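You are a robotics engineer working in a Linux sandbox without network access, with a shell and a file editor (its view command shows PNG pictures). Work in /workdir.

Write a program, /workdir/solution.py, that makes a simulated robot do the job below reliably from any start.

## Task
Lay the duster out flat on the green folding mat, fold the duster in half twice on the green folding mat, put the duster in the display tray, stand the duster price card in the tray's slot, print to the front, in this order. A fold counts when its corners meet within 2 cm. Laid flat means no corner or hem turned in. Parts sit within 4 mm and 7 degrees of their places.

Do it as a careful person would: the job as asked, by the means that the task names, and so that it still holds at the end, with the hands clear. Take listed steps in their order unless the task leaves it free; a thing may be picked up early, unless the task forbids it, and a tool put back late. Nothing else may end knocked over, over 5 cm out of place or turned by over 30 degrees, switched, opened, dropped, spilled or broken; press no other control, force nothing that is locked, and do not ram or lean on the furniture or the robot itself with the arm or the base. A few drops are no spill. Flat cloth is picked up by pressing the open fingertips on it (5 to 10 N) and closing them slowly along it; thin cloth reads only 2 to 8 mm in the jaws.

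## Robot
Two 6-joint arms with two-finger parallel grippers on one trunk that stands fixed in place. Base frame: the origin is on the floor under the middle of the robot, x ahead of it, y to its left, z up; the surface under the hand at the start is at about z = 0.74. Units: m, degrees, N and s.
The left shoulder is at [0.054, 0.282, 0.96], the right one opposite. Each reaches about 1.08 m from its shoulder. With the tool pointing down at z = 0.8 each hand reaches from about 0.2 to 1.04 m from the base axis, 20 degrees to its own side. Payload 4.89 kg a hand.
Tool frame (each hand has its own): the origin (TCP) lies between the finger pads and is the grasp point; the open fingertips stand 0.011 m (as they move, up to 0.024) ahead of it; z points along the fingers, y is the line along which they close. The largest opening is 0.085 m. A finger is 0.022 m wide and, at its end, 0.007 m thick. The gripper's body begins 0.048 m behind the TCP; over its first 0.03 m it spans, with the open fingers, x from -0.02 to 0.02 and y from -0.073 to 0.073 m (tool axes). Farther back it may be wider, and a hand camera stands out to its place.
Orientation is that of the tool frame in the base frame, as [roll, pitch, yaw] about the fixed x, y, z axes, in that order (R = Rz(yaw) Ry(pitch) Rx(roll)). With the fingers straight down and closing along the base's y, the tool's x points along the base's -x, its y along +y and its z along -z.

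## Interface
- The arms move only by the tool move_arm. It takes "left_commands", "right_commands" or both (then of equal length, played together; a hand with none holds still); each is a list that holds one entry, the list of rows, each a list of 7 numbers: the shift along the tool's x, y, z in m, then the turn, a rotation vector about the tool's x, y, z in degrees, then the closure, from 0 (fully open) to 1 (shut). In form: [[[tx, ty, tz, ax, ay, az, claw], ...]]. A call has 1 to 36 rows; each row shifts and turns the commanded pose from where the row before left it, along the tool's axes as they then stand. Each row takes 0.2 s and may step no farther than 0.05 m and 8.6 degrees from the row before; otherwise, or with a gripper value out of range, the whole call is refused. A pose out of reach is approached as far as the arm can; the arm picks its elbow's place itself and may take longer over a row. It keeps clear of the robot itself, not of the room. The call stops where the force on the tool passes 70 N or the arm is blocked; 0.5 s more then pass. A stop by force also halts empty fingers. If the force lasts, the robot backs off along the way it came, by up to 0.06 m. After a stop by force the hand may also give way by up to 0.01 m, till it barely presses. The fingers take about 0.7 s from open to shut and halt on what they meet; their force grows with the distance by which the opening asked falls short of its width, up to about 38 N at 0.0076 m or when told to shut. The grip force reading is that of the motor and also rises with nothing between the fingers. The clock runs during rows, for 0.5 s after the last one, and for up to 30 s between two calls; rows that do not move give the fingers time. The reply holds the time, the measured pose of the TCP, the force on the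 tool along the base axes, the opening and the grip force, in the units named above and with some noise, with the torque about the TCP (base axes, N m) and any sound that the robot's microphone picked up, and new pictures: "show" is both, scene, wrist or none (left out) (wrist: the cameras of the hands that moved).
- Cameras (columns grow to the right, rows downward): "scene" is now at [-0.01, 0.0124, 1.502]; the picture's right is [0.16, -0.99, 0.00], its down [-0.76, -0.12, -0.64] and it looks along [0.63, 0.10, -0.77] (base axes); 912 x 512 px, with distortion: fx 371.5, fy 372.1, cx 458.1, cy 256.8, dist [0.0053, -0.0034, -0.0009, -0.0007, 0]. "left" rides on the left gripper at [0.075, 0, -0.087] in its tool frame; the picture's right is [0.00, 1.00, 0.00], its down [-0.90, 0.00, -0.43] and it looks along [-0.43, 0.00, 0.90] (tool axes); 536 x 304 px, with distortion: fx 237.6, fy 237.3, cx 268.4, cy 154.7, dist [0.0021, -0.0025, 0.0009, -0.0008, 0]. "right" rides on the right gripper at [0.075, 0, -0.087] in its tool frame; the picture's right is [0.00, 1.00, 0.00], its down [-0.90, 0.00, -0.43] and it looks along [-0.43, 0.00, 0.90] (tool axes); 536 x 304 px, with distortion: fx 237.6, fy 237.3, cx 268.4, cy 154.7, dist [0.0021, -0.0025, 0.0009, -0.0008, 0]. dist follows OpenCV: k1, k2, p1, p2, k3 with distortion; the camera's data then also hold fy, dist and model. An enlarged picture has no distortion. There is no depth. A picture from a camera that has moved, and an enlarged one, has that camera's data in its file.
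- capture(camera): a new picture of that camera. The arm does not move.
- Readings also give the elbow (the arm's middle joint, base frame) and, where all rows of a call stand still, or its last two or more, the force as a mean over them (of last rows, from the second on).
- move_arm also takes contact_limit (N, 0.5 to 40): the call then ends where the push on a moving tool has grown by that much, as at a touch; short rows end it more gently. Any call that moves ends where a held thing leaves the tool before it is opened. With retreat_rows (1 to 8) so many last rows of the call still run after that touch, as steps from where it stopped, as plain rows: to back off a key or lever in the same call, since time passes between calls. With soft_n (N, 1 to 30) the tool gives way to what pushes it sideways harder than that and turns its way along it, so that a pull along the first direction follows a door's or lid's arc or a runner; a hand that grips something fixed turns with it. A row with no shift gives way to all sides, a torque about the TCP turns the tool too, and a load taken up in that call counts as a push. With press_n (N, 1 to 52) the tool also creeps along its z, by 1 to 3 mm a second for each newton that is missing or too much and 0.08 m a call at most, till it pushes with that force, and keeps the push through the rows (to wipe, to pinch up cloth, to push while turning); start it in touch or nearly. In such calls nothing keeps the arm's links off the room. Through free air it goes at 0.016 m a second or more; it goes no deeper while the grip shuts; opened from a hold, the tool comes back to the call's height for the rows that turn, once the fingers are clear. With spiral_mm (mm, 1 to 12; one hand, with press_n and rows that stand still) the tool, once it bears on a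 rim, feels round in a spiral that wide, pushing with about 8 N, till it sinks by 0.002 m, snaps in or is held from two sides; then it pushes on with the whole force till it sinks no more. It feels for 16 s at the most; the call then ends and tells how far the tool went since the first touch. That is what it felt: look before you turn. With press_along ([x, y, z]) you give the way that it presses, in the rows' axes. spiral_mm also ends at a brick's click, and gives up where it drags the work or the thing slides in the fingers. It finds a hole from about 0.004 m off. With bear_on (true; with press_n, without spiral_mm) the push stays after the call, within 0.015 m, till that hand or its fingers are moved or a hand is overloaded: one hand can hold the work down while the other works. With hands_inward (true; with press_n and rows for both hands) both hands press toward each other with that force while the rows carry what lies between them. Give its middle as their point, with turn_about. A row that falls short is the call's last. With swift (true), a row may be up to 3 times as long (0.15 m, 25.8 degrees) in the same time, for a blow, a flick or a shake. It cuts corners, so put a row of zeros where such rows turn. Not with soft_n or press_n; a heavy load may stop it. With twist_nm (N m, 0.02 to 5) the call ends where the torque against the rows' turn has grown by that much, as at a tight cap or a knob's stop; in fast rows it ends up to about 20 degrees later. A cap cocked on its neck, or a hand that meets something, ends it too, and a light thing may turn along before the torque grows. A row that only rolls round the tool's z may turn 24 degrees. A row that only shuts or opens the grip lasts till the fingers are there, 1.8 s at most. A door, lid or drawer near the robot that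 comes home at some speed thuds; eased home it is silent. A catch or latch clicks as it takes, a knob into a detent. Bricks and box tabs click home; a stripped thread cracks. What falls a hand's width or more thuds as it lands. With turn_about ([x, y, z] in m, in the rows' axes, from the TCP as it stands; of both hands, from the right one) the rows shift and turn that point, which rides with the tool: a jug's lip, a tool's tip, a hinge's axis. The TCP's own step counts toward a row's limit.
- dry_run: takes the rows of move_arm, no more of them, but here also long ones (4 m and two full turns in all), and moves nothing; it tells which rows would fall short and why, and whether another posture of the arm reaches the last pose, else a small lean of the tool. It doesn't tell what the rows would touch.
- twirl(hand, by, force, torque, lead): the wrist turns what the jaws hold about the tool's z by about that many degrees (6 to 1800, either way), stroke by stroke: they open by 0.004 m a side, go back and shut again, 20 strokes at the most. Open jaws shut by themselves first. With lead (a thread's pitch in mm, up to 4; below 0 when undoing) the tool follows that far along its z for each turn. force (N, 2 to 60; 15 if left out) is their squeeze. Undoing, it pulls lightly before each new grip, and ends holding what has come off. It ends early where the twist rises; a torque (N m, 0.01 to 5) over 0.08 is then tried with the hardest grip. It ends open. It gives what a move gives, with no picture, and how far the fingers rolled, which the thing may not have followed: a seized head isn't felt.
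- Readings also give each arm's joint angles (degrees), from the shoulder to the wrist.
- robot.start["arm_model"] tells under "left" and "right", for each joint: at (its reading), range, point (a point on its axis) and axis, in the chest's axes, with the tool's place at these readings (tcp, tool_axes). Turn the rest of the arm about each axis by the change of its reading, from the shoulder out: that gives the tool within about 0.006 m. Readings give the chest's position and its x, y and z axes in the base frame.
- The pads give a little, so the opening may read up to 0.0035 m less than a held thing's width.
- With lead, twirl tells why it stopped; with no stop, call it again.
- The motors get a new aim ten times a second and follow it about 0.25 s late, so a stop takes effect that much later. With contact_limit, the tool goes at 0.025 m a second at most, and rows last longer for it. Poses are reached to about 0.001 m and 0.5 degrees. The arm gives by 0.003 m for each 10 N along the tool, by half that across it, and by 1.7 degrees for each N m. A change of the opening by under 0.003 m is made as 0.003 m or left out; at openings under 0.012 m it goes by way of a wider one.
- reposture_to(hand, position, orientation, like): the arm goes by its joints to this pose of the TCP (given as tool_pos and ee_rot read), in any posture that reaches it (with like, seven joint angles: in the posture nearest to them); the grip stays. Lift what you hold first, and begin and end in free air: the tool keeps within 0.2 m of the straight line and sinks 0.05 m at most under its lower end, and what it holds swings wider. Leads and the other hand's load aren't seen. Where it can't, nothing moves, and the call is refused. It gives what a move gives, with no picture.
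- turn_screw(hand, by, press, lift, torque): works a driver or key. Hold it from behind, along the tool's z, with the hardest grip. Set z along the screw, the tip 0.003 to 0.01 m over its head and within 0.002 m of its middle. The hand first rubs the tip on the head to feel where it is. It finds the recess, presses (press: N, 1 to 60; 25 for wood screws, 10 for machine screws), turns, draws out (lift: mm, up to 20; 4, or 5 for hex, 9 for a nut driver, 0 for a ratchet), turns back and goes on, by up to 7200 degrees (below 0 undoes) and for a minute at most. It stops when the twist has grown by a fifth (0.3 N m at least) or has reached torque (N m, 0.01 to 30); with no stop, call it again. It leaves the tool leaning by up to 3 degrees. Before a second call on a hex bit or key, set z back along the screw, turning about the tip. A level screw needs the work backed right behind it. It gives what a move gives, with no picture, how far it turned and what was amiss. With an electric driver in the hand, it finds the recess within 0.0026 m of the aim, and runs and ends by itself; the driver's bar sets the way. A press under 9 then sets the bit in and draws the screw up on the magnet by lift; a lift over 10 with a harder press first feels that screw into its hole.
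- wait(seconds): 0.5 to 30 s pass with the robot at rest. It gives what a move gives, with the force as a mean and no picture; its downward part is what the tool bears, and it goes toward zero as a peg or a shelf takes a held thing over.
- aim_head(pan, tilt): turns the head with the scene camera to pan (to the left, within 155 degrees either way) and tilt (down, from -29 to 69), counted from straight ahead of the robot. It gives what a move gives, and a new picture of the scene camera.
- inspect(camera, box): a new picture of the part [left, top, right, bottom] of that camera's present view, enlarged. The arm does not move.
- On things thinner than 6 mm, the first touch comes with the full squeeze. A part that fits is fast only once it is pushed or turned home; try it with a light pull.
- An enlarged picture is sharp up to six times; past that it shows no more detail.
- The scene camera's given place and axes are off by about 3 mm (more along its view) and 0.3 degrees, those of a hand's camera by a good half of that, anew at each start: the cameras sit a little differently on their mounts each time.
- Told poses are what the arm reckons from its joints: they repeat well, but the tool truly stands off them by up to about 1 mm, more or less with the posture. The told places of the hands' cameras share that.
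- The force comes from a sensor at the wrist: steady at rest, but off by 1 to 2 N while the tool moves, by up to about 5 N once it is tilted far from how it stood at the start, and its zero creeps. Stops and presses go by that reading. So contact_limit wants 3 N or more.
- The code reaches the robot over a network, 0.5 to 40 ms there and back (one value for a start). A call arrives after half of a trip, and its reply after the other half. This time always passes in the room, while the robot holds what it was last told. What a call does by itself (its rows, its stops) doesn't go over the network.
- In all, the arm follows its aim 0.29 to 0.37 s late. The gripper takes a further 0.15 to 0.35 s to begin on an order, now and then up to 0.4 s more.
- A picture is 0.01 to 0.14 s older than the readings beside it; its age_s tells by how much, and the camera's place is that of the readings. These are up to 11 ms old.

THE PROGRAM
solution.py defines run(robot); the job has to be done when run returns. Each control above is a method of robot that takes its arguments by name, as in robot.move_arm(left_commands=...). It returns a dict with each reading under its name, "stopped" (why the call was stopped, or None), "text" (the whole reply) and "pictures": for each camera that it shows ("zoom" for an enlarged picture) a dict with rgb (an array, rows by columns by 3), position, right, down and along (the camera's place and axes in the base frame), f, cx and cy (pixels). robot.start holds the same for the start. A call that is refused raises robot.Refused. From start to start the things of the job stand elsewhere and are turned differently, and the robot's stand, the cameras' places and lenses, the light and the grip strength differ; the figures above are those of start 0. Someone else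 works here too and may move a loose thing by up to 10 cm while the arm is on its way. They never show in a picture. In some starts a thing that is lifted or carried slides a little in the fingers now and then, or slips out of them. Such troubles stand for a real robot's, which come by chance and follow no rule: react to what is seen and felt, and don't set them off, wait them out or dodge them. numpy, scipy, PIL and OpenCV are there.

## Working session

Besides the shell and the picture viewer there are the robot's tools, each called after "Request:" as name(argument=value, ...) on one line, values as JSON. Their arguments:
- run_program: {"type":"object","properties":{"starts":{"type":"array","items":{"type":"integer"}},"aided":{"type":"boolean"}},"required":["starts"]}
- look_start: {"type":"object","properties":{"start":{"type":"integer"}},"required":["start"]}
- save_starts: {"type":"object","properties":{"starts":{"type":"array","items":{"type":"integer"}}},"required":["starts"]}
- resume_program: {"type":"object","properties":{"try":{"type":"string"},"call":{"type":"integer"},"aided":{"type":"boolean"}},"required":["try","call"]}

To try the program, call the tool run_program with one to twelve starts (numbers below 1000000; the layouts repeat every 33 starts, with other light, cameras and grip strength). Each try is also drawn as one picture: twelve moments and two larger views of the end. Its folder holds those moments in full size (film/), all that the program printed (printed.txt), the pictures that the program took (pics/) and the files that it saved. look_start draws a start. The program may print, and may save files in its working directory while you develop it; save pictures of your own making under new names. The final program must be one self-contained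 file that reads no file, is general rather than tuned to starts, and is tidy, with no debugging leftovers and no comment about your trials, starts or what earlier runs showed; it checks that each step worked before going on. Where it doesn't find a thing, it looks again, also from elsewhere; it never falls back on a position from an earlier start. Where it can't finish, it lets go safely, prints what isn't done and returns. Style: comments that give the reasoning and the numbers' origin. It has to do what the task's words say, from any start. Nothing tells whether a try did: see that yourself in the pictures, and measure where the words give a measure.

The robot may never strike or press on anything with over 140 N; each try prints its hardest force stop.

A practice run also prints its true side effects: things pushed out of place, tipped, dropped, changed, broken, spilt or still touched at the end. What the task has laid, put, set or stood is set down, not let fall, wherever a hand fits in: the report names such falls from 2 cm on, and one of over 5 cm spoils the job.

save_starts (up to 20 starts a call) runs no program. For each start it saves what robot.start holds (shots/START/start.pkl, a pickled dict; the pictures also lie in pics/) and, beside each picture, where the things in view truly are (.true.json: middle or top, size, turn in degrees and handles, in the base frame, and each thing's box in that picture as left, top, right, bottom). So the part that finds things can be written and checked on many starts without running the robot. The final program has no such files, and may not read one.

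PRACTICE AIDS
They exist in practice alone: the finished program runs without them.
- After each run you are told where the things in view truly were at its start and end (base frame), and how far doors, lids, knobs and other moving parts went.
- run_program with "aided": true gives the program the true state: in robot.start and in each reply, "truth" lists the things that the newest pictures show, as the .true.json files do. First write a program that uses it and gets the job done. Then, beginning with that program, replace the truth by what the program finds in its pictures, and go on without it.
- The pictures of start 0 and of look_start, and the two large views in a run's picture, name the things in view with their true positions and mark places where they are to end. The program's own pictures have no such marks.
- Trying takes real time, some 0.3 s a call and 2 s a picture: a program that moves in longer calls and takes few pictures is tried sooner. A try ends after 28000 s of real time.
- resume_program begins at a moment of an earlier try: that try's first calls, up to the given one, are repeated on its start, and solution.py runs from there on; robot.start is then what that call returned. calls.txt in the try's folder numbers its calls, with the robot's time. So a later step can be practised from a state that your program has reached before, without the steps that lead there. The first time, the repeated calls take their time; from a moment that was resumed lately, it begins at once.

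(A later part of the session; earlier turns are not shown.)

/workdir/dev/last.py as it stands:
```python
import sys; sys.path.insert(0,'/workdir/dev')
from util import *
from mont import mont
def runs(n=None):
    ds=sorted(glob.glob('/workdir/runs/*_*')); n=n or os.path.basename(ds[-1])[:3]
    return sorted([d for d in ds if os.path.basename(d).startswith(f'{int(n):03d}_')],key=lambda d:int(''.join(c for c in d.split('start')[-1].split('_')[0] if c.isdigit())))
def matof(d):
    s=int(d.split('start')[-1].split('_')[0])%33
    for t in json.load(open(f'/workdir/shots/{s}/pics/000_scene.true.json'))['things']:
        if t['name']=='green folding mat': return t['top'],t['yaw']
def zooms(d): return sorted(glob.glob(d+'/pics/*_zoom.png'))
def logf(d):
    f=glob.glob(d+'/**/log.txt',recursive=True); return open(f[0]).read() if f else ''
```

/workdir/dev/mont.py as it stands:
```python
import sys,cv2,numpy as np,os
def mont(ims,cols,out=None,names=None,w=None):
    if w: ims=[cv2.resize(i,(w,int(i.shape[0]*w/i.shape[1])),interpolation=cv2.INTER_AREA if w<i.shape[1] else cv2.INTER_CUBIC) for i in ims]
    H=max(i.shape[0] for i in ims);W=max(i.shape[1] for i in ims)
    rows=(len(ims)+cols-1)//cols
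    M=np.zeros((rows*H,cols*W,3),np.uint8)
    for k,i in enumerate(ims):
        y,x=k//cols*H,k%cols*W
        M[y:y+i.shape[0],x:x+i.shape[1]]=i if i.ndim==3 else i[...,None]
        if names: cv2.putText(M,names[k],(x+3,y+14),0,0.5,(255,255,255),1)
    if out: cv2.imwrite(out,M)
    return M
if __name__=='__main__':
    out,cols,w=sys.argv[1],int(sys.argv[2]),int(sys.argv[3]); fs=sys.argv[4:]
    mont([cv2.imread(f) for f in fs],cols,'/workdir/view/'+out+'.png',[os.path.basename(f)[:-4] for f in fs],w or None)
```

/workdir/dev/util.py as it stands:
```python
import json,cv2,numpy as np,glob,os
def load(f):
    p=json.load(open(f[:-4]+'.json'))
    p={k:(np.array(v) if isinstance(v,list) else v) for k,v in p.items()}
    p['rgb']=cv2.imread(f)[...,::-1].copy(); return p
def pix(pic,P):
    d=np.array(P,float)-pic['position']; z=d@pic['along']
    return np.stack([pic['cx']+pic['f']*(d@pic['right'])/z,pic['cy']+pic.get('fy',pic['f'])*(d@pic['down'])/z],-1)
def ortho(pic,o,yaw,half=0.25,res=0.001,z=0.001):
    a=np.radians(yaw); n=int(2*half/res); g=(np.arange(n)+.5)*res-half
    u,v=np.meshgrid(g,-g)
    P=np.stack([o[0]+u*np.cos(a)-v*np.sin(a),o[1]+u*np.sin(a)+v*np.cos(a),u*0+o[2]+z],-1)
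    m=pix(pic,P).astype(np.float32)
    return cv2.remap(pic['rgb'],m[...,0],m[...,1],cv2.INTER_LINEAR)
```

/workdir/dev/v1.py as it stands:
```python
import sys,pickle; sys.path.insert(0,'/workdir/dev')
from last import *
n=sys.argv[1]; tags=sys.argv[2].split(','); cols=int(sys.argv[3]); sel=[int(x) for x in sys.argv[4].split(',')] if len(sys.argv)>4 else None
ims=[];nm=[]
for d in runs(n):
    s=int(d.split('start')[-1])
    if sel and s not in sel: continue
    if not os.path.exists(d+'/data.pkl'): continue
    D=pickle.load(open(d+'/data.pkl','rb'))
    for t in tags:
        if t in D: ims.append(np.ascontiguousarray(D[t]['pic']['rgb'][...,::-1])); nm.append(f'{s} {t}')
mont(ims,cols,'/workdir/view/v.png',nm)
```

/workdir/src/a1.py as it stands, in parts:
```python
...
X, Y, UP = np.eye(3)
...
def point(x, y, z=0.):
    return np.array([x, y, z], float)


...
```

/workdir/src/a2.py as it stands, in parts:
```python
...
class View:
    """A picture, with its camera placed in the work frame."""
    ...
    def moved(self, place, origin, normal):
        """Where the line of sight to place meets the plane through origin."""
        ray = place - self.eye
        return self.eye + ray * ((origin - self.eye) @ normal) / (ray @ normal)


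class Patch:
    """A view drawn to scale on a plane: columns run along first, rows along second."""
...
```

Request:
run_program(starts=[20,21,22,23,24,25,26,27,28,29,30,31], aided=true)

```text
start 20: the program ran to its end; ended at 26 s after 18 calls; force stops 0; side effects: none; picture: runs/028_start20/film.png
truly, at the start (base frame, m): duster middle [0.766, 0.211, 0.763], its own corners [[0.771, 0.313, 0.743], [0.674, 0.217, 0.769], [0.694, 0.132, 0.743], [0.915, 0.207, 0.743]], 33% lying open; green folding mat top [0.741, 0.242, 0.742], turned -135.0 degrees; tray top [0.462, 0.04, 0.744], turned -135.0 degrees; duster price card middle [0.749, -0.095, 0.782], turned -136.0 degrees; display tray middle [0.466, 0.036, 0.765], turned -135.0 degrees; card stand middle [0.749, -0.096, 0.752], turned -136.0 degrees; travel bottle middle [0.858, 0.528, 0.793], turned -163.0 degrees; price ticket middle [0.946, 0.483, 0.808], turned -135.0 degrees; travel bottle middle [0.9, 0.592, 0.793], turned -150.0 degrees
truly, at the end (base frame, m): duster middle [0.766, 0.211, 0.763], its own corners [[0.771, 0.313, 0.743], [0.674, 0.217, 0.769], [0.694, 0.132, 0.743], [0.915, 0.207, 0.743]], 33% lying open; tray top [0.462, 0.04, 0.744], turned -135.0 degrees; duster price card middle [0.543, -0.042, 0.808], turned -135.0 degrees; display tray middle [0.466, 0.036, 0.765], turned -135.0 degrees; card stand middle [0.749, -0.095, 0.752], turned -136.0 degrees

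start 21: the program ran to its end; ended at 37 s after 30 calls; force stops 0; side effects: none; picture: runs/028_start21/film.png
truly, at the start (base frame, m): duster middle [0.776, 0.111, 0.758], its own corners [[0.771, 0.201, 0.743], [0.69, 0.124, 0.743], [0.672, -0.011, 0.741], [0.883, 0.097, 0.767]], 34% lying open; green folding mat top [0.776, 0.206, 0.742], turned -135.0 degrees; tray top [0.497, 0.005, 0.744], turned -135.0 degrees; duster price card middle [0.808, -0.112, 0.782], turned -166.0 degrees; travel bottle middle [0.893, 0.493, 0.793], turned -163.0 degrees; price ticket middle [0.981, 0.447, 0.808], turned -135.0 degrees; travel bottle middle [0.936, 0.556, 0.793], turned -150.0 degrees; price ticket middle [1.042, 0.508, 0.808], turned -135.0 degrees; travel bottle middle [0.999, 0.599, 0.793], turned -95.0 degrees
truly, at the end (base frame, m): duster middle [0.776, 0.111, 0.758], its own corners [[0.771, 0.201, 0.743], [0.69, 0.124, 0.743], [0.672, -0.011, 0.741], [0.883, 0.097, 0.767]], 34% lying open; tray top [0.497, 0.005, 0.744], turned -135.0 degrees; duster price card middle [0.578, -0.077, 0.808], turned -135.0 degrees; display tray middle [0.502, 0.001, 0.765], turned -135.0 degrees; card stand middle [0.808, -0.112, 0.752], turned -166.0 degrees

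start 22: the program ran to its end; ended at 33 s after 30 calls; force stops 0; side effects: none; picture: runs/028_start22/film.png
truly, at the start (base frame, m): duster middle [0.774, 0.198, 0.76], its own corners [[0.764, 0.285, 0.743], [0.678, 0.181, 0.755], [0.702, 0.074, 0.743], [0.891, 0.237, 0.743]], 38% lying open; green folding mat top [0.741, 0.242, 0.742], turned -135.0 degrees; tray top [0.462, 0.04, 0.744], turned -135.0 degrees; duster price card middle [0.571, -0.114, 0.782], turned -114.0 degrees; card stand middle [0.572, -0.114, 0.752], turned -114.0 degrees; display tray middle [0.466, 0.036, 0.765], turned -135.0 degrees; travel bottle middle [0.858, 0.528, 0.793], turned -163.0 degrees; travel bottle middle [0.9, 0.592, 0.793], turned -150.0 degrees; price ticket middle [0.946, 0.483, 0.808], turned -135.0 degrees
truly, at the end (base frame, m): duster middle [0.774, 0.198, 0.76], its own corners [[0.764, 0.285, 0.743], [0.678, 0.181, 0.755], [0.702, 0.074, 0.743], [0.891, 0.237, 0.743]], 38% lying open; tray top [0.462, 0.04, 0.744], turned -135.0 degrees; duster price card middle [0.544, -0.043, 0.808], turned -135.0 degrees; card stand middle [0.572, -0.114, 0.752], turned -114.0 degrees; display tray middle [0.466, 0.036, 0.765], turned -135.0 degrees

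start 23: the program ran to its end; ended at 26 s after 18 calls; force stops 0; side effects: none; picture: runs/028_start23/film.png
truly, at the start (base frame, m): duster middle [0.77, 0.163, 0.761], its own corners [[0.779, 0.255, 0.743], [0.683, 0.187, 0.743], [0.677, 0.07, 0.743], [0.829, 0.189, 0.778]], 35% lying open; green folding mat top [0.741, 0.171, 0.742], turned -135.0 degrees; tray top [0.462, -0.03, 0.744], turned -135.0 degrees; duster price card middle [0.567, -0.178, 0.782], turned -133.0 degrees; card stand middle [0.568, -0.179, 0.752], turned -133.0 degrees; display tray middle [0.466, -0.035, 0.765], turned -135.0 degrees; travel bottle middle [0.858, 0.457, 0.793], turned -163.0 degrees
truly, at the end (base frame, m): duster middle [0.77, 0.163, 0.761], its own corners [[0.779, 0.255, 0.743], [0.683, 0.187, 0.743], [0.677, 0.07, 0.743], [0.829, 0.189, 0.778]], 35% lying open; tray top [0.462, -0.03, 0.744], turned -135.0 degrees; duster price card middle [0.544, -0.112, 0.808], turned -135.0 degrees; card stand middle [0.567, -0.178, 0.752], turned -133.0 degrees; display tray middle [0.466, -0.035, 0.765], turned -135.0 degrees

start 24: the program ran to its end; ended at 26 s after 18 calls; force stops 0; side effects: none; picture: runs/028_start24/film.png
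truly, at the start (base frame, m): duster middle [0.816, 0.239, 0.76], its own corners [[0.807, 0.324, 0.743], [0.731, 0.218, 0.767], [0.722, 0.14, 0.743], [0.934, 0.246, 0.743]], 37% lying open; green folding mat top [0.741, 0.242, 0.742], turned -135.0 degrees; tray top [0.462, 0.04, 0.744], turned -135.0 degrees; duster price card middle [0.706, -0.113, 0.782], turned -113.0 degrees; display tray middle [0.466, 0.036, 0.765], turned -135.0 degrees; card stand middle [0.707, -0.114, 0.752], turned -113.0 degrees; travel bottle middle [0.858, 0.528, 0.793], turned -163.0 degrees; price ticket middle [0.946, 0.483, 0.808], turned -135.0 degrees; travel bottle middle [0.9, 0.592, 0.793], turned -150.0 degrees
truly, at the end (base frame, m): duster middle [0.816, 0.239, 0.76], its own corners [[0.807, 0.324, 0.743], [0.731, 0.218, 0.767], [0.722, 0.14, 0.743], [0.934, 0.246, 0.743]], 37% lying open; tray top [0.462, 0.04, 0.744], turned -135.0 degrees; duster price card middle [0.643, -0.083, 0.741], turned -118.0 degrees; display tray middle [0.466, 0.036, 0.765], turned -135.0 degrees; card stand middle [0.706, -0.113, 0.752], turned -113.0 degrees

start 25: the program ran to its end; ended at 26 s after 18 calls; force stops 0; side effects: none; picture: runs/028_start25/film.png
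truly, at the start (base frame, m): duster middle [0.813, 0.167, 0.759], its own corners [[0.812, 0.264, 0.743], [0.716, 0.144, 0.743], [0.749, 0.057, 0.743], [0.936, 0.177, 0.743]], 38% lying open; green folding mat top [0.741, 0.171, 0.742], turned -135.0 degrees; tray top [0.462, -0.03, 0.744], turned -135.0 degrees; duster price card middle [0.614, -0.143, 0.782], turned -125.0 degrees; card stand middle [0.615, -0.144, 0.752], turned -125.0 degrees; display tray middle [0.466, -0.035, 0.765], turned -135.0 degrees
truly, at the end (base frame, m): duster middle [0.813, 0.167, 0.759], its own corners [[0.812, 0.264, 0.743], [0.716, 0.144, 0.743], [0.749, 0.057, 0.743], [0.936, 0.177, 0.743]], 38% lying open; tray top [0.462, -0.03, 0.744], turned -135.0 degrees; duster price card middle [0.544, -0.111, 0.808], turned -135.0 degrees; card stand middle [0.615, -0.144, 0.752], turned -125.0 degrees; display tray middle [0.466, -0.035, 0.765], turned -135.0 degrees

start 26: the program ran to its end; ended at 24 s after 18 calls; force stops 0; side effects: none; picture: runs/028_start26/film.png
truly, at the start (base frame, m): duster middle [0.755, 0.239, 0.761], its own corners [[0.753, 0.333, 0.743], [0.669, 0.209, 0.743], [0.69, 0.142, 0.743], [0.894, 0.255, 0.743]], 37% lying open; green folding mat top [0.741, 0.313, 0.742], turned -135.0 degrees; tray top [0.462, 0.111, 0.744], turned -135.0 degrees; duster price card middle [0.616, -0.026, 0.782], turned -139.0 degrees; card stand middle [0.616, -0.026, 0.752], turned -139.0 degrees; display tray middle [0.466, 0.107, 0.765], turned -135.0 degrees; travel bottle middle [0.858, 0.599, 0.793], turned -163.0 degrees; travel bottle middle [0.9, 0.663, 0.793], turned -150.0 degrees; price ticket middle [0.946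, 0.553, 0.808], turned -135.0 degrees
truly, at the end (base frame, m): duster middle [0.755, 0.239, 0.761], its own corners [[0.753, 0.333, 0.743], [0.669, 0.209, 0.743], [0.69, 0.142, 0.743], [0.894, 0.255, 0.743]], 37% lying open; tray top [0.462, 0.111, 0.744], turned -135.0 degrees; duster price card middle [0.544, 0.029, 0.808], turned -135.0 degrees; card stand middle [0.616, -0.026, 0.752], turned -139.0 degrees; display tray middle [0.466, 0.107, 0.765], turned -135.0 degrees

start 27: the program ran to its end; ended at 25 s after 18 calls; force stops 0; side effects: none; picture: runs/028_start27/film.png
truly, at the start (base frame, m): duster middle [0.75, 0.107, 0.76], its own corners [[0.756, 0.193, 0.743], [0.657, 0.126, 0.743], [0.668, 0.005, 0.743], [0.885, 0.084, 0.743]], 40% lying open; green folding mat top [0.741, 0.171, 0.742], turned -135.0 degrees; tray top [0.462, -0.03, 0.744], turned -135.0 degrees; duster price card middle [0.633, -0.136, 0.782], turned -101.0 degrees; card stand middle [0.634, -0.136, 0.752], turned -101.0 degrees; travel bottle middle [0.858, 0.457, 0.793], turned -163.0 degrees; display tray middle [0.466, -0.035, 0.765], turned -135.0 degrees; price ticket middle [0.946, 0.412, 0.808], turned -135.0 degrees; travel bottle middle [0.9, 0.521, 0.793], turned -150.0 degrees
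truly, at the end (base frame, m): duster middle [0.75, 0.107, 0.76], its own corners [[0.756, 0.193, 0.743], [0.657, 0.126, 0.743], [0.668, 0.005, 0.743], [0.885, 0.084, 0.743]], 40% lying open; tray top [0.462, -0.03, 0.744], turned -135.0 degrees; duster price card middle [0.545, -0.112, 0.808], turned -135.0 degrees; card stand middle [0.634, -0.136, 0.752], turned -101.0 degrees; display tray middle [0.466, -0.035, 0.765], turned -135.0 degrees

start 28: the program ran to its end; ended at 26 s after 18 calls; force stops 0; side effects: none; picture: runs/028_start28/film.png
truly, at the start (base frame, m): duster middle [0.821, 0.212, 0.758], its own corners [[0.812, 0.308, 0.743], [0.74, 0.215, 0.743], [0.788, 0.048, 0.743], [0.943, 0.267, 0.743]], 41% lying open; green folding mat top [0.776, 0.206, 0.742], turned -135.0 degrees; tray top [0.497, 0.005, 0.744], turned -135.0 degrees; duster price card middle [0.711, -0.173, 0.782], turned -126.0 degrees; display tray middle [0.502, 0.001, 0.765], turned -135.0 degrees; card stand middle [0.712, -0.173, 0.752], turned -126.0 degrees; travel bottle middle [0.893, 0.493, 0.793], turned -163.0 degrees; price ticket middle [0.981, 0.447, 0.808], turned -135.0 degrees; travel bottle middle [0.936, 0.556, 0.793], turned -150.0 degrees
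truly, at the end (base frame, m): duster middle [0.821, 0.212, 0.758], its own corners [[0.812, 0.308, 0.743], [0.74, 0.215, 0.743], [0.788, 0.048, 0.743], [0.943, 0.267, 0.743]], 41% lying open; tray top [0.497, 0.005, 0.744], turned -135.0 degrees; duster price card middle [0.579, -0.077, 0.808], turned -135.0 degrees; display tray middle [0.502, 0.001, 0.765], turned -135.0 degrees; card stand middle [0.711, -0.173, 0.752], turned -126.0 degrees

start 29: the program ran to its end; ended at 27 s after 18 calls; force stops 0; side effects: none; picture: runs/028_start29/film.png
truly, at the start (base frame, m): duster middle [0.777, 0.102, 0.761], its own corners [[0.753, 0.193, 0.743], [0.712, 0.078, 0.754], [0.738, -0.035, 0.743], [0.876, 0.162, 0.743]], 34% lying open; green folding mat top [0.741, 0.171, 0.742], turned -135.0 degrees; tray top [0.462, -0.03, 0.744], turned -135.0 degrees; duster price card middle [0.746, -0.186, 0.782], turned -117.0 degrees; travel bottle middle [0.858, 0.457, 0.793], turned -163.0 degrees; card stand middle [0.747, -0.187, 0.752], turned -117.0 degrees; price ticket middle [0.946, 0.412, 0.808], turned -135.0 degrees; travel bottle middle [0.9, 0.521, 0.793], turned -150.0 degrees; display tray middle [0.466, -0.035, 0.765], turned -135.0 degrees; price ticket middle [1.007, 0.473, 0.808], turned -135.0 degrees; travel bottle middle [0.964, 0.564, 0.793], turned -95.0 degrees
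truly, at the end (base frame, m): duster middle [0.777, 0.102, 0.761], its own corners [[0.753, 0.193, 0.743], [0.712, 0.078, 0.754], [0.738, -0.035, 0.743], [0.876, 0.162, 0.743]], 34% lying open; tray top [0.462, -0.03, 0.744], turned -135.0 degrees; duster price card middle [0.543, -0.112, 0.808], turned -135.0 degrees; display tray middle [0.466, -0.035, 0.765], turned -135.0 degrees; card stand middle [0.746, -0.186, 0.752], turned -117.0 degrees

start 30: the program ran to its end; ended at 25 s after 18 calls; force stops 0; side effects: none; picture: runs/028_start30/film.png
truly, at the start (base frame, m): duster middle [0.783, 0.081, 0.76], its own corners [[0.767, 0.168, 0.743], [0.692, 0.089, 0.743], [0.765, -0.044, 0.743], [0.815, 0.116, 0.774]], 36% lying open; green folding mat top [0.776, 0.136, 0.742], turned -135.0 degrees; tray top [0.497, -0.066, 0.744], turned -135.0 degrees; duster price card middle [0.641, -0.152, 0.782], turned -136.0 degrees; card stand middle [0.642, -0.153, 0.752], turned -136.0 degrees; display tray middle [0.502, -0.07, 0.765], turned -135.0 degrees
truly, at the end (base frame, m): duster middle [0.783, 0.081, 0.76], its own corners [[0.767, 0.168, 0.743], [0.692, 0.089, 0.743], [0.765, -0.044, 0.743], [0.815, 0.116, 0.774]], 36% lying open; tray top [0.497, -0.066, 0.744], turned -135.0 degrees; duster price card middle [0.58, -0.148, 0.808], turned -135.0 degrees; card stand middle [0.641, -0.152, 0.752], turned -136.0 degrees; display tray middle [0.502, -0.07, 0.765], turned -135.0 degrees

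start 31: the program ran to its end; ended at 26 s after 18 calls; force stops 0; side effects: none; picture: runs/028_start31/film.png
truly, at the start (base frame, m): duster middle [0.86, 0.166, 0.761], its own corners [[0.848, 0.268, 0.745], [0.767, 0.133, 0.743], [0.778, 0.098, 0.762], [0.985, 0.194, 0.743]], 32% lying open; green folding mat top [0.776, 0.206, 0.742], turned -135.0 degrees; tray top [0.497, 0.005, 0.744], turned -135.0 degrees; duster price card middle [0.764, -0.145, 0.782], turned -104.0 degrees; display tray middle [0.502, 0.001, 0.765], turned -135.0 degrees; card stand middle [0.765, -0.145, 0.752], turned -104.0 degrees
truly, at the end (base frame, m): duster middle [0.86, 0.166, 0.761], its own corners [[0.848, 0.268, 0.745], [0.767, 0.133, 0.743], [0.778, 0.098, 0.762], [0.985, 0.194, 0.743]], 32% lying open; tray top [0.497, 0.005, 0.744], turned -135.0 degrees; duster price card middle [0.58, -0.077, 0.808], turned -135.0 degrees; display tray middle [0.502, 0.001, 0.765], turned -135.0 degrees; card stand middle [0.764, -0.145, 0.752], turned -104.0 degrees
```

```bash
cd /workdir; for d in runs/028_*; do echo == $d; grep -E "tap|REACH|MOVE|MISS|SETB|^card [0-9]" $d/log.txt | grep -v "changed by as much" | cut -c1-220; done; cat runs/028_start24/calls.txt | tr '\n' ';'; python3 dev/v1.py 28 card,beside,over,face,slot0,end 3 24,21;  cp view/v.png view/v2.png; python3 dev/v1.py 27 card,beside,over,face,slot0,end 3 13,19
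```

```text
== runs/028_start20
card 0.0012
tap 0 0.018 [ -0.0707  -0.6709 -18.    ] 179.8999127334931 [ 0.4243 -0.      0.6   ]
== runs/028_start21
card 0.0011
tap 0 -0.0001 [0.2121 0.6019 0.1   ] -179.8 [-0.4243  0.      0.4   ]
tap 0.7 -0.0001 [0.495  0.6019 0.1   ] -179.8 [-0.3536  0.2121  0.2   ]
tap -0.7 0.0 [-0.7071 -1.1659  0.    ] 179.69982546685327 [-0.2828 -0.7071  0.2   ]
tap 1.4 -0.0001 [0.2121 1.7333 0.1   ] -179.8002618000524 [-0.0707 -0.6364  0.    ]
tap -1.4 0.0 [-0.2828 -1.7315  0.    ] 179.7 [-0.495  -0.0707 -0.1   ]
== runs/028_start22
card 0.0012
tap 0 -0.0003 [-0.0707  0.0362  0.3   ] 179.8 [ 0.2121 -0.2121  1.1   ]
tap 0.7 -0.0004 [0.7778 1.0262 0.4   ] -179.7 [ 0.1414 -0.      0.6   ]
tap -0.7 -0.0004 [-0.7778 -0.8123  0.4   ] 179.90017453314675 [-0.0707 -0.0707  0.5   ]
tap 1.4 -0.0002 [-0.1414  1.2383  0.2   ] 179.90017453314675 [ 0.6364 -0.3536  0.8   ]
tap -1.4 -0.0005 [ 0.2828 -0.883   0.5   ] -179.69965093264324 [0.2828 0.1414 0.4   ]
== runs/028_start23
card 0.0012
tap 0 0.0175 [  0.5657  -0.3173 -17.5   ] 179.99982546685328 [-0.5657  0.2828  0.8   ]
== runs/028_start24
card 0.0012
  MOVE stopped in row 4 (right hand): the held thing left the tool; the commanded pose is now the
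tap 0 0.0219 [  0.2121   0.0362 -21.9   ] 179.9 [ 0.5657 -0.5657  0.1   ]
== runs/028_start25
card 0.0012
tap 0 0.0183 [ -0.0707   0.3191 -18.3   ] -179.90008726650692 [-0.1414 -0.1414  1.1   ]
== runs/028_start26
card 0.0011
tap 0 0.0181 [  0.      -0.0345 -18.1   ] -179.6999127334931 [0.6364 0.0707 1.2   ]
== runs/028_start27
card 0.0012
tap 0 0.0181 [ -0.2828  -0.1759 -18.1   ] 179.7 [-0.3536 -0.495   1.4   ]
== runs/028_start28
card 0.0012
tap 0 0.0178 [ -0.6364  -0.1052 -17.8   ] 179.9 [-0.3536 -0.3536  1.5   ]
== runs/028_start29
card 0.0012
tap 0 0.018 [  0.7778   0.1776 -18.    ] -179.8998254668533 [0.0707 0.495  0.9   ]
== runs/028_start30
card 0.0012
tap 0 0.0178 [ -0.0707   0.0362 -17.8   ] -179.90008726650692 [ 0.2121 -0.2121  0.3   ]
== runs/028_start31
card 0.0012
tap 0 0.0184 [ -0.1414   0.5312 -18.4   ] -179.99982546685328 [ 0.2121 -0.3536  1.5   ]
1 2.4 s move_arm;2 2.4 s inspect;3 2.4 s inspect;4 5.5 s move_arm;5 9.7 s move_arm;6 9.7 s inspect;7 11.4 s move_arm;8 14.0 s move_arm;9 15.8 s move_arm;10 17.2 s move_arm;11 17.2 s inspect;12 19.7 s move_arm;13 19.7 s inspect;14 19.7 s inspect;15 22.2 s move_arm;16 24.1 s move_arm;17 25.6 s move_arm;18 25.6 s inspect;
```

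View /workdir/view/v2.png

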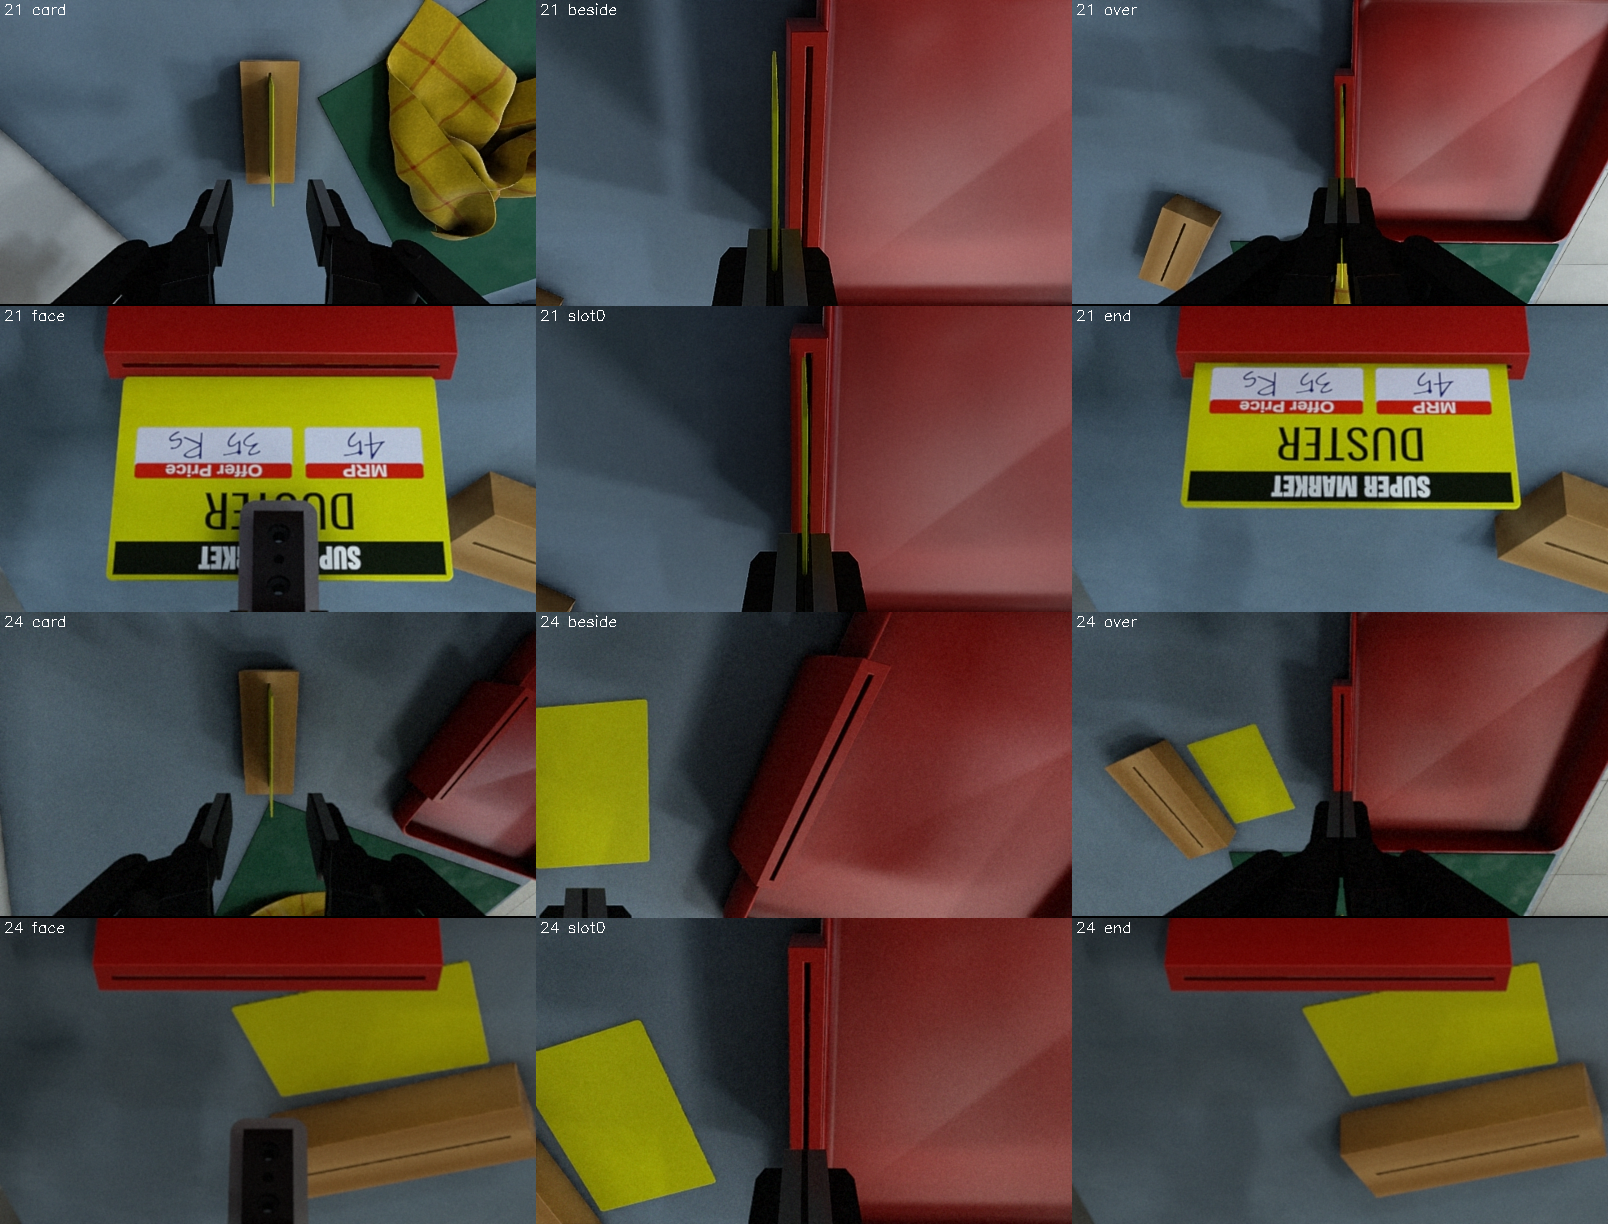

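View /workdir/view/v.png

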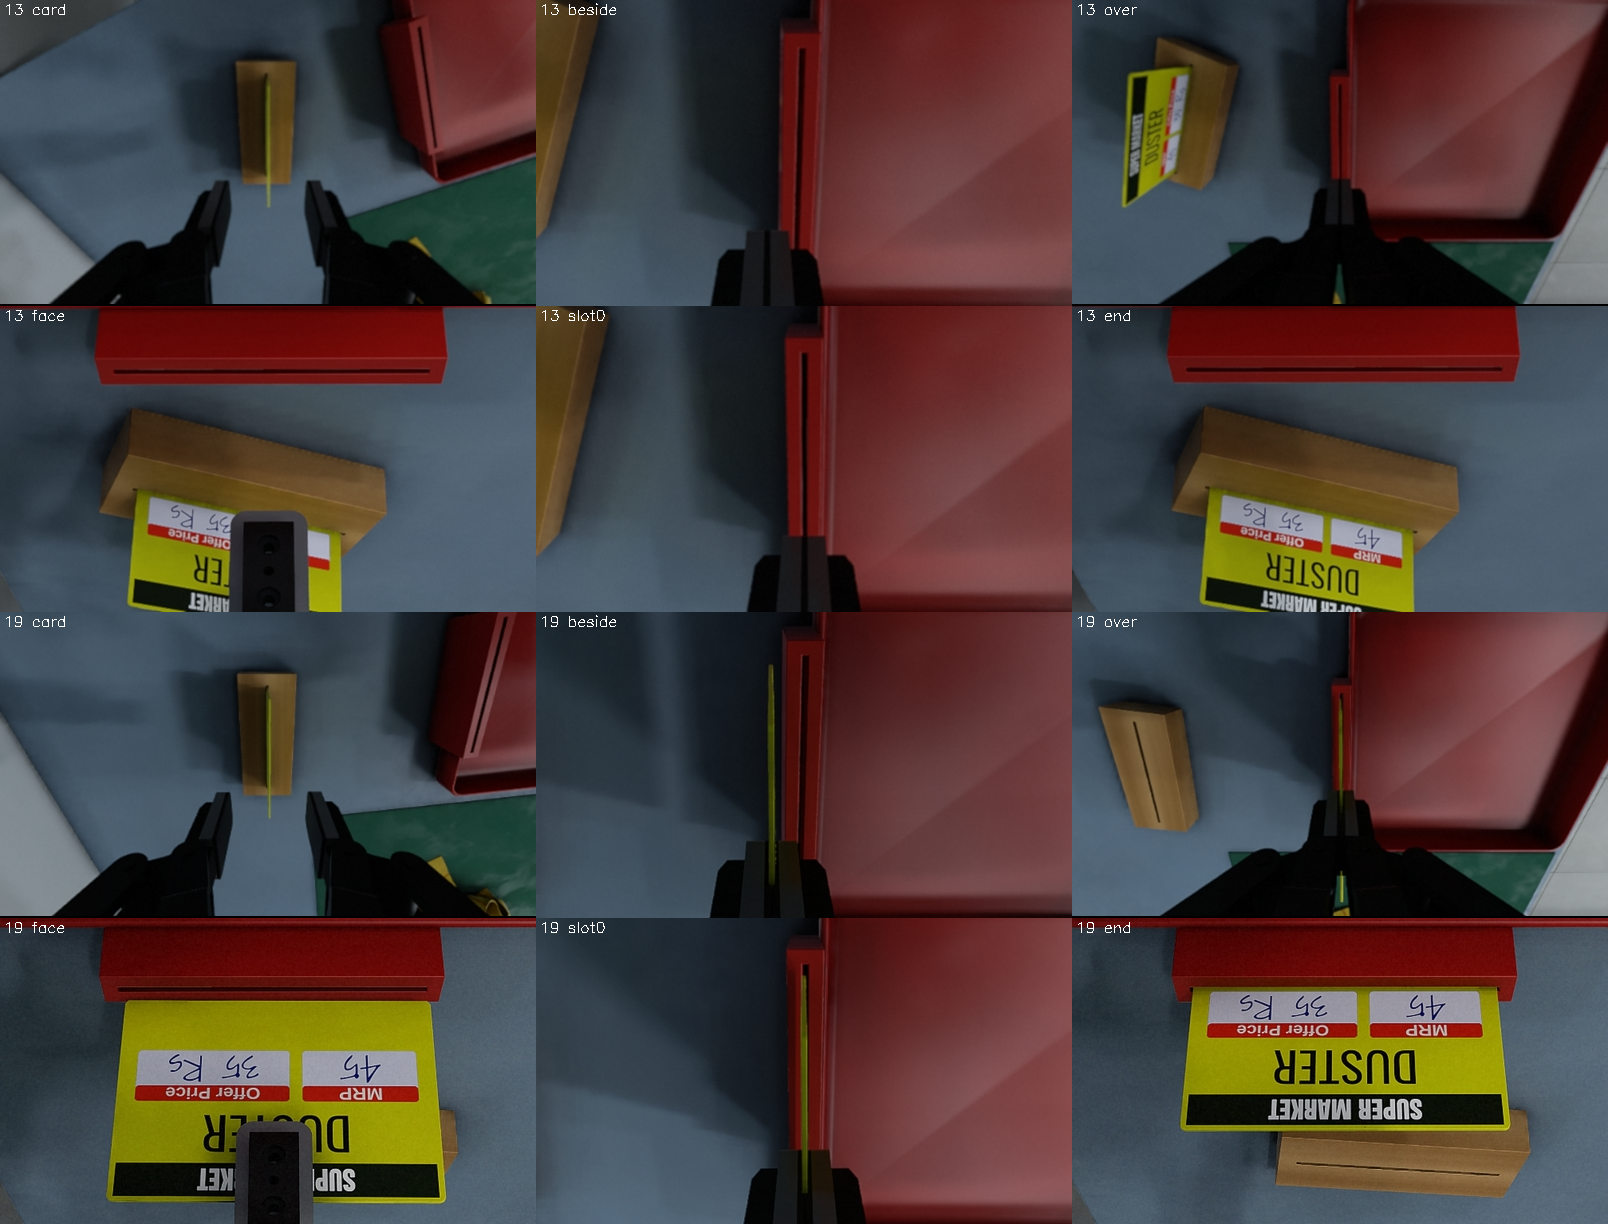

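```bash
cd /workdir; cat > dev/data.py <<'E'
import sys,pickle; sys.path.insert(0,'/workdir/dev')
from last import *
def src(*names):
    g={}
    exec('\n'.join(open(f'/workdir/src/{n}.py').read() for n in names),g); return g
class Fr:
    def __init__(s,f): s.origin,s.frame=f
    def local(s,p): return (np.asarray(p,float)-s.origin)@s.frame
def collected(ns=(26,27,28,29)):
    R={}
    for n in ns:
        for d in runs(n):
            if os.path.exists(d+'/data.pkl'): R[int(d.split('start')[-1])]=pickle.load(open(d+'/data.pkl','rb'))
    return dict(sorted(R.items()))
E
cat > dev/v2.py <<'E'
from data import *
globals().update(src('a1','a2'))
ims=[];nm=[]
for s,D in collected().items():
    F=Fr(D['frame']); v=View(D['surveyzoom']['pic'],F); t=D['survey']['truth'].get('duster') or D['surveyzoom']['truth']['duster']
    c=F.local(t['centre']); P=Patch(v,point(c[0],c[1]+0.01,0.002),(0.165,0.13),0.001,X,-Y); im=np.ascontiguousarray(np.clip(P.rgb[...,::-1]*1.3,0,255).astype(np.uint8))
    for k,p in enumerate(F.local(t['own_corners'])):
        q=v.moved(p,0.002*UP,UP); e=(q-P.corner)@np.linalg.pinv(P.steps); cv2.circle(im,(int(e[0]),int(e[1])),5,(255,0,0) if p[2]<0.006 else (0,0,255),1)
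    ims.append(im); nm.append(str(s))
mont(ims[:16],4,'/workdir/view/v.png',nm[:16]); mont(ims[16:],4,'/workdir/view/v2.png',nm[16:])
E
cd dev; python3 v2.py
```

```text
(no output)
```

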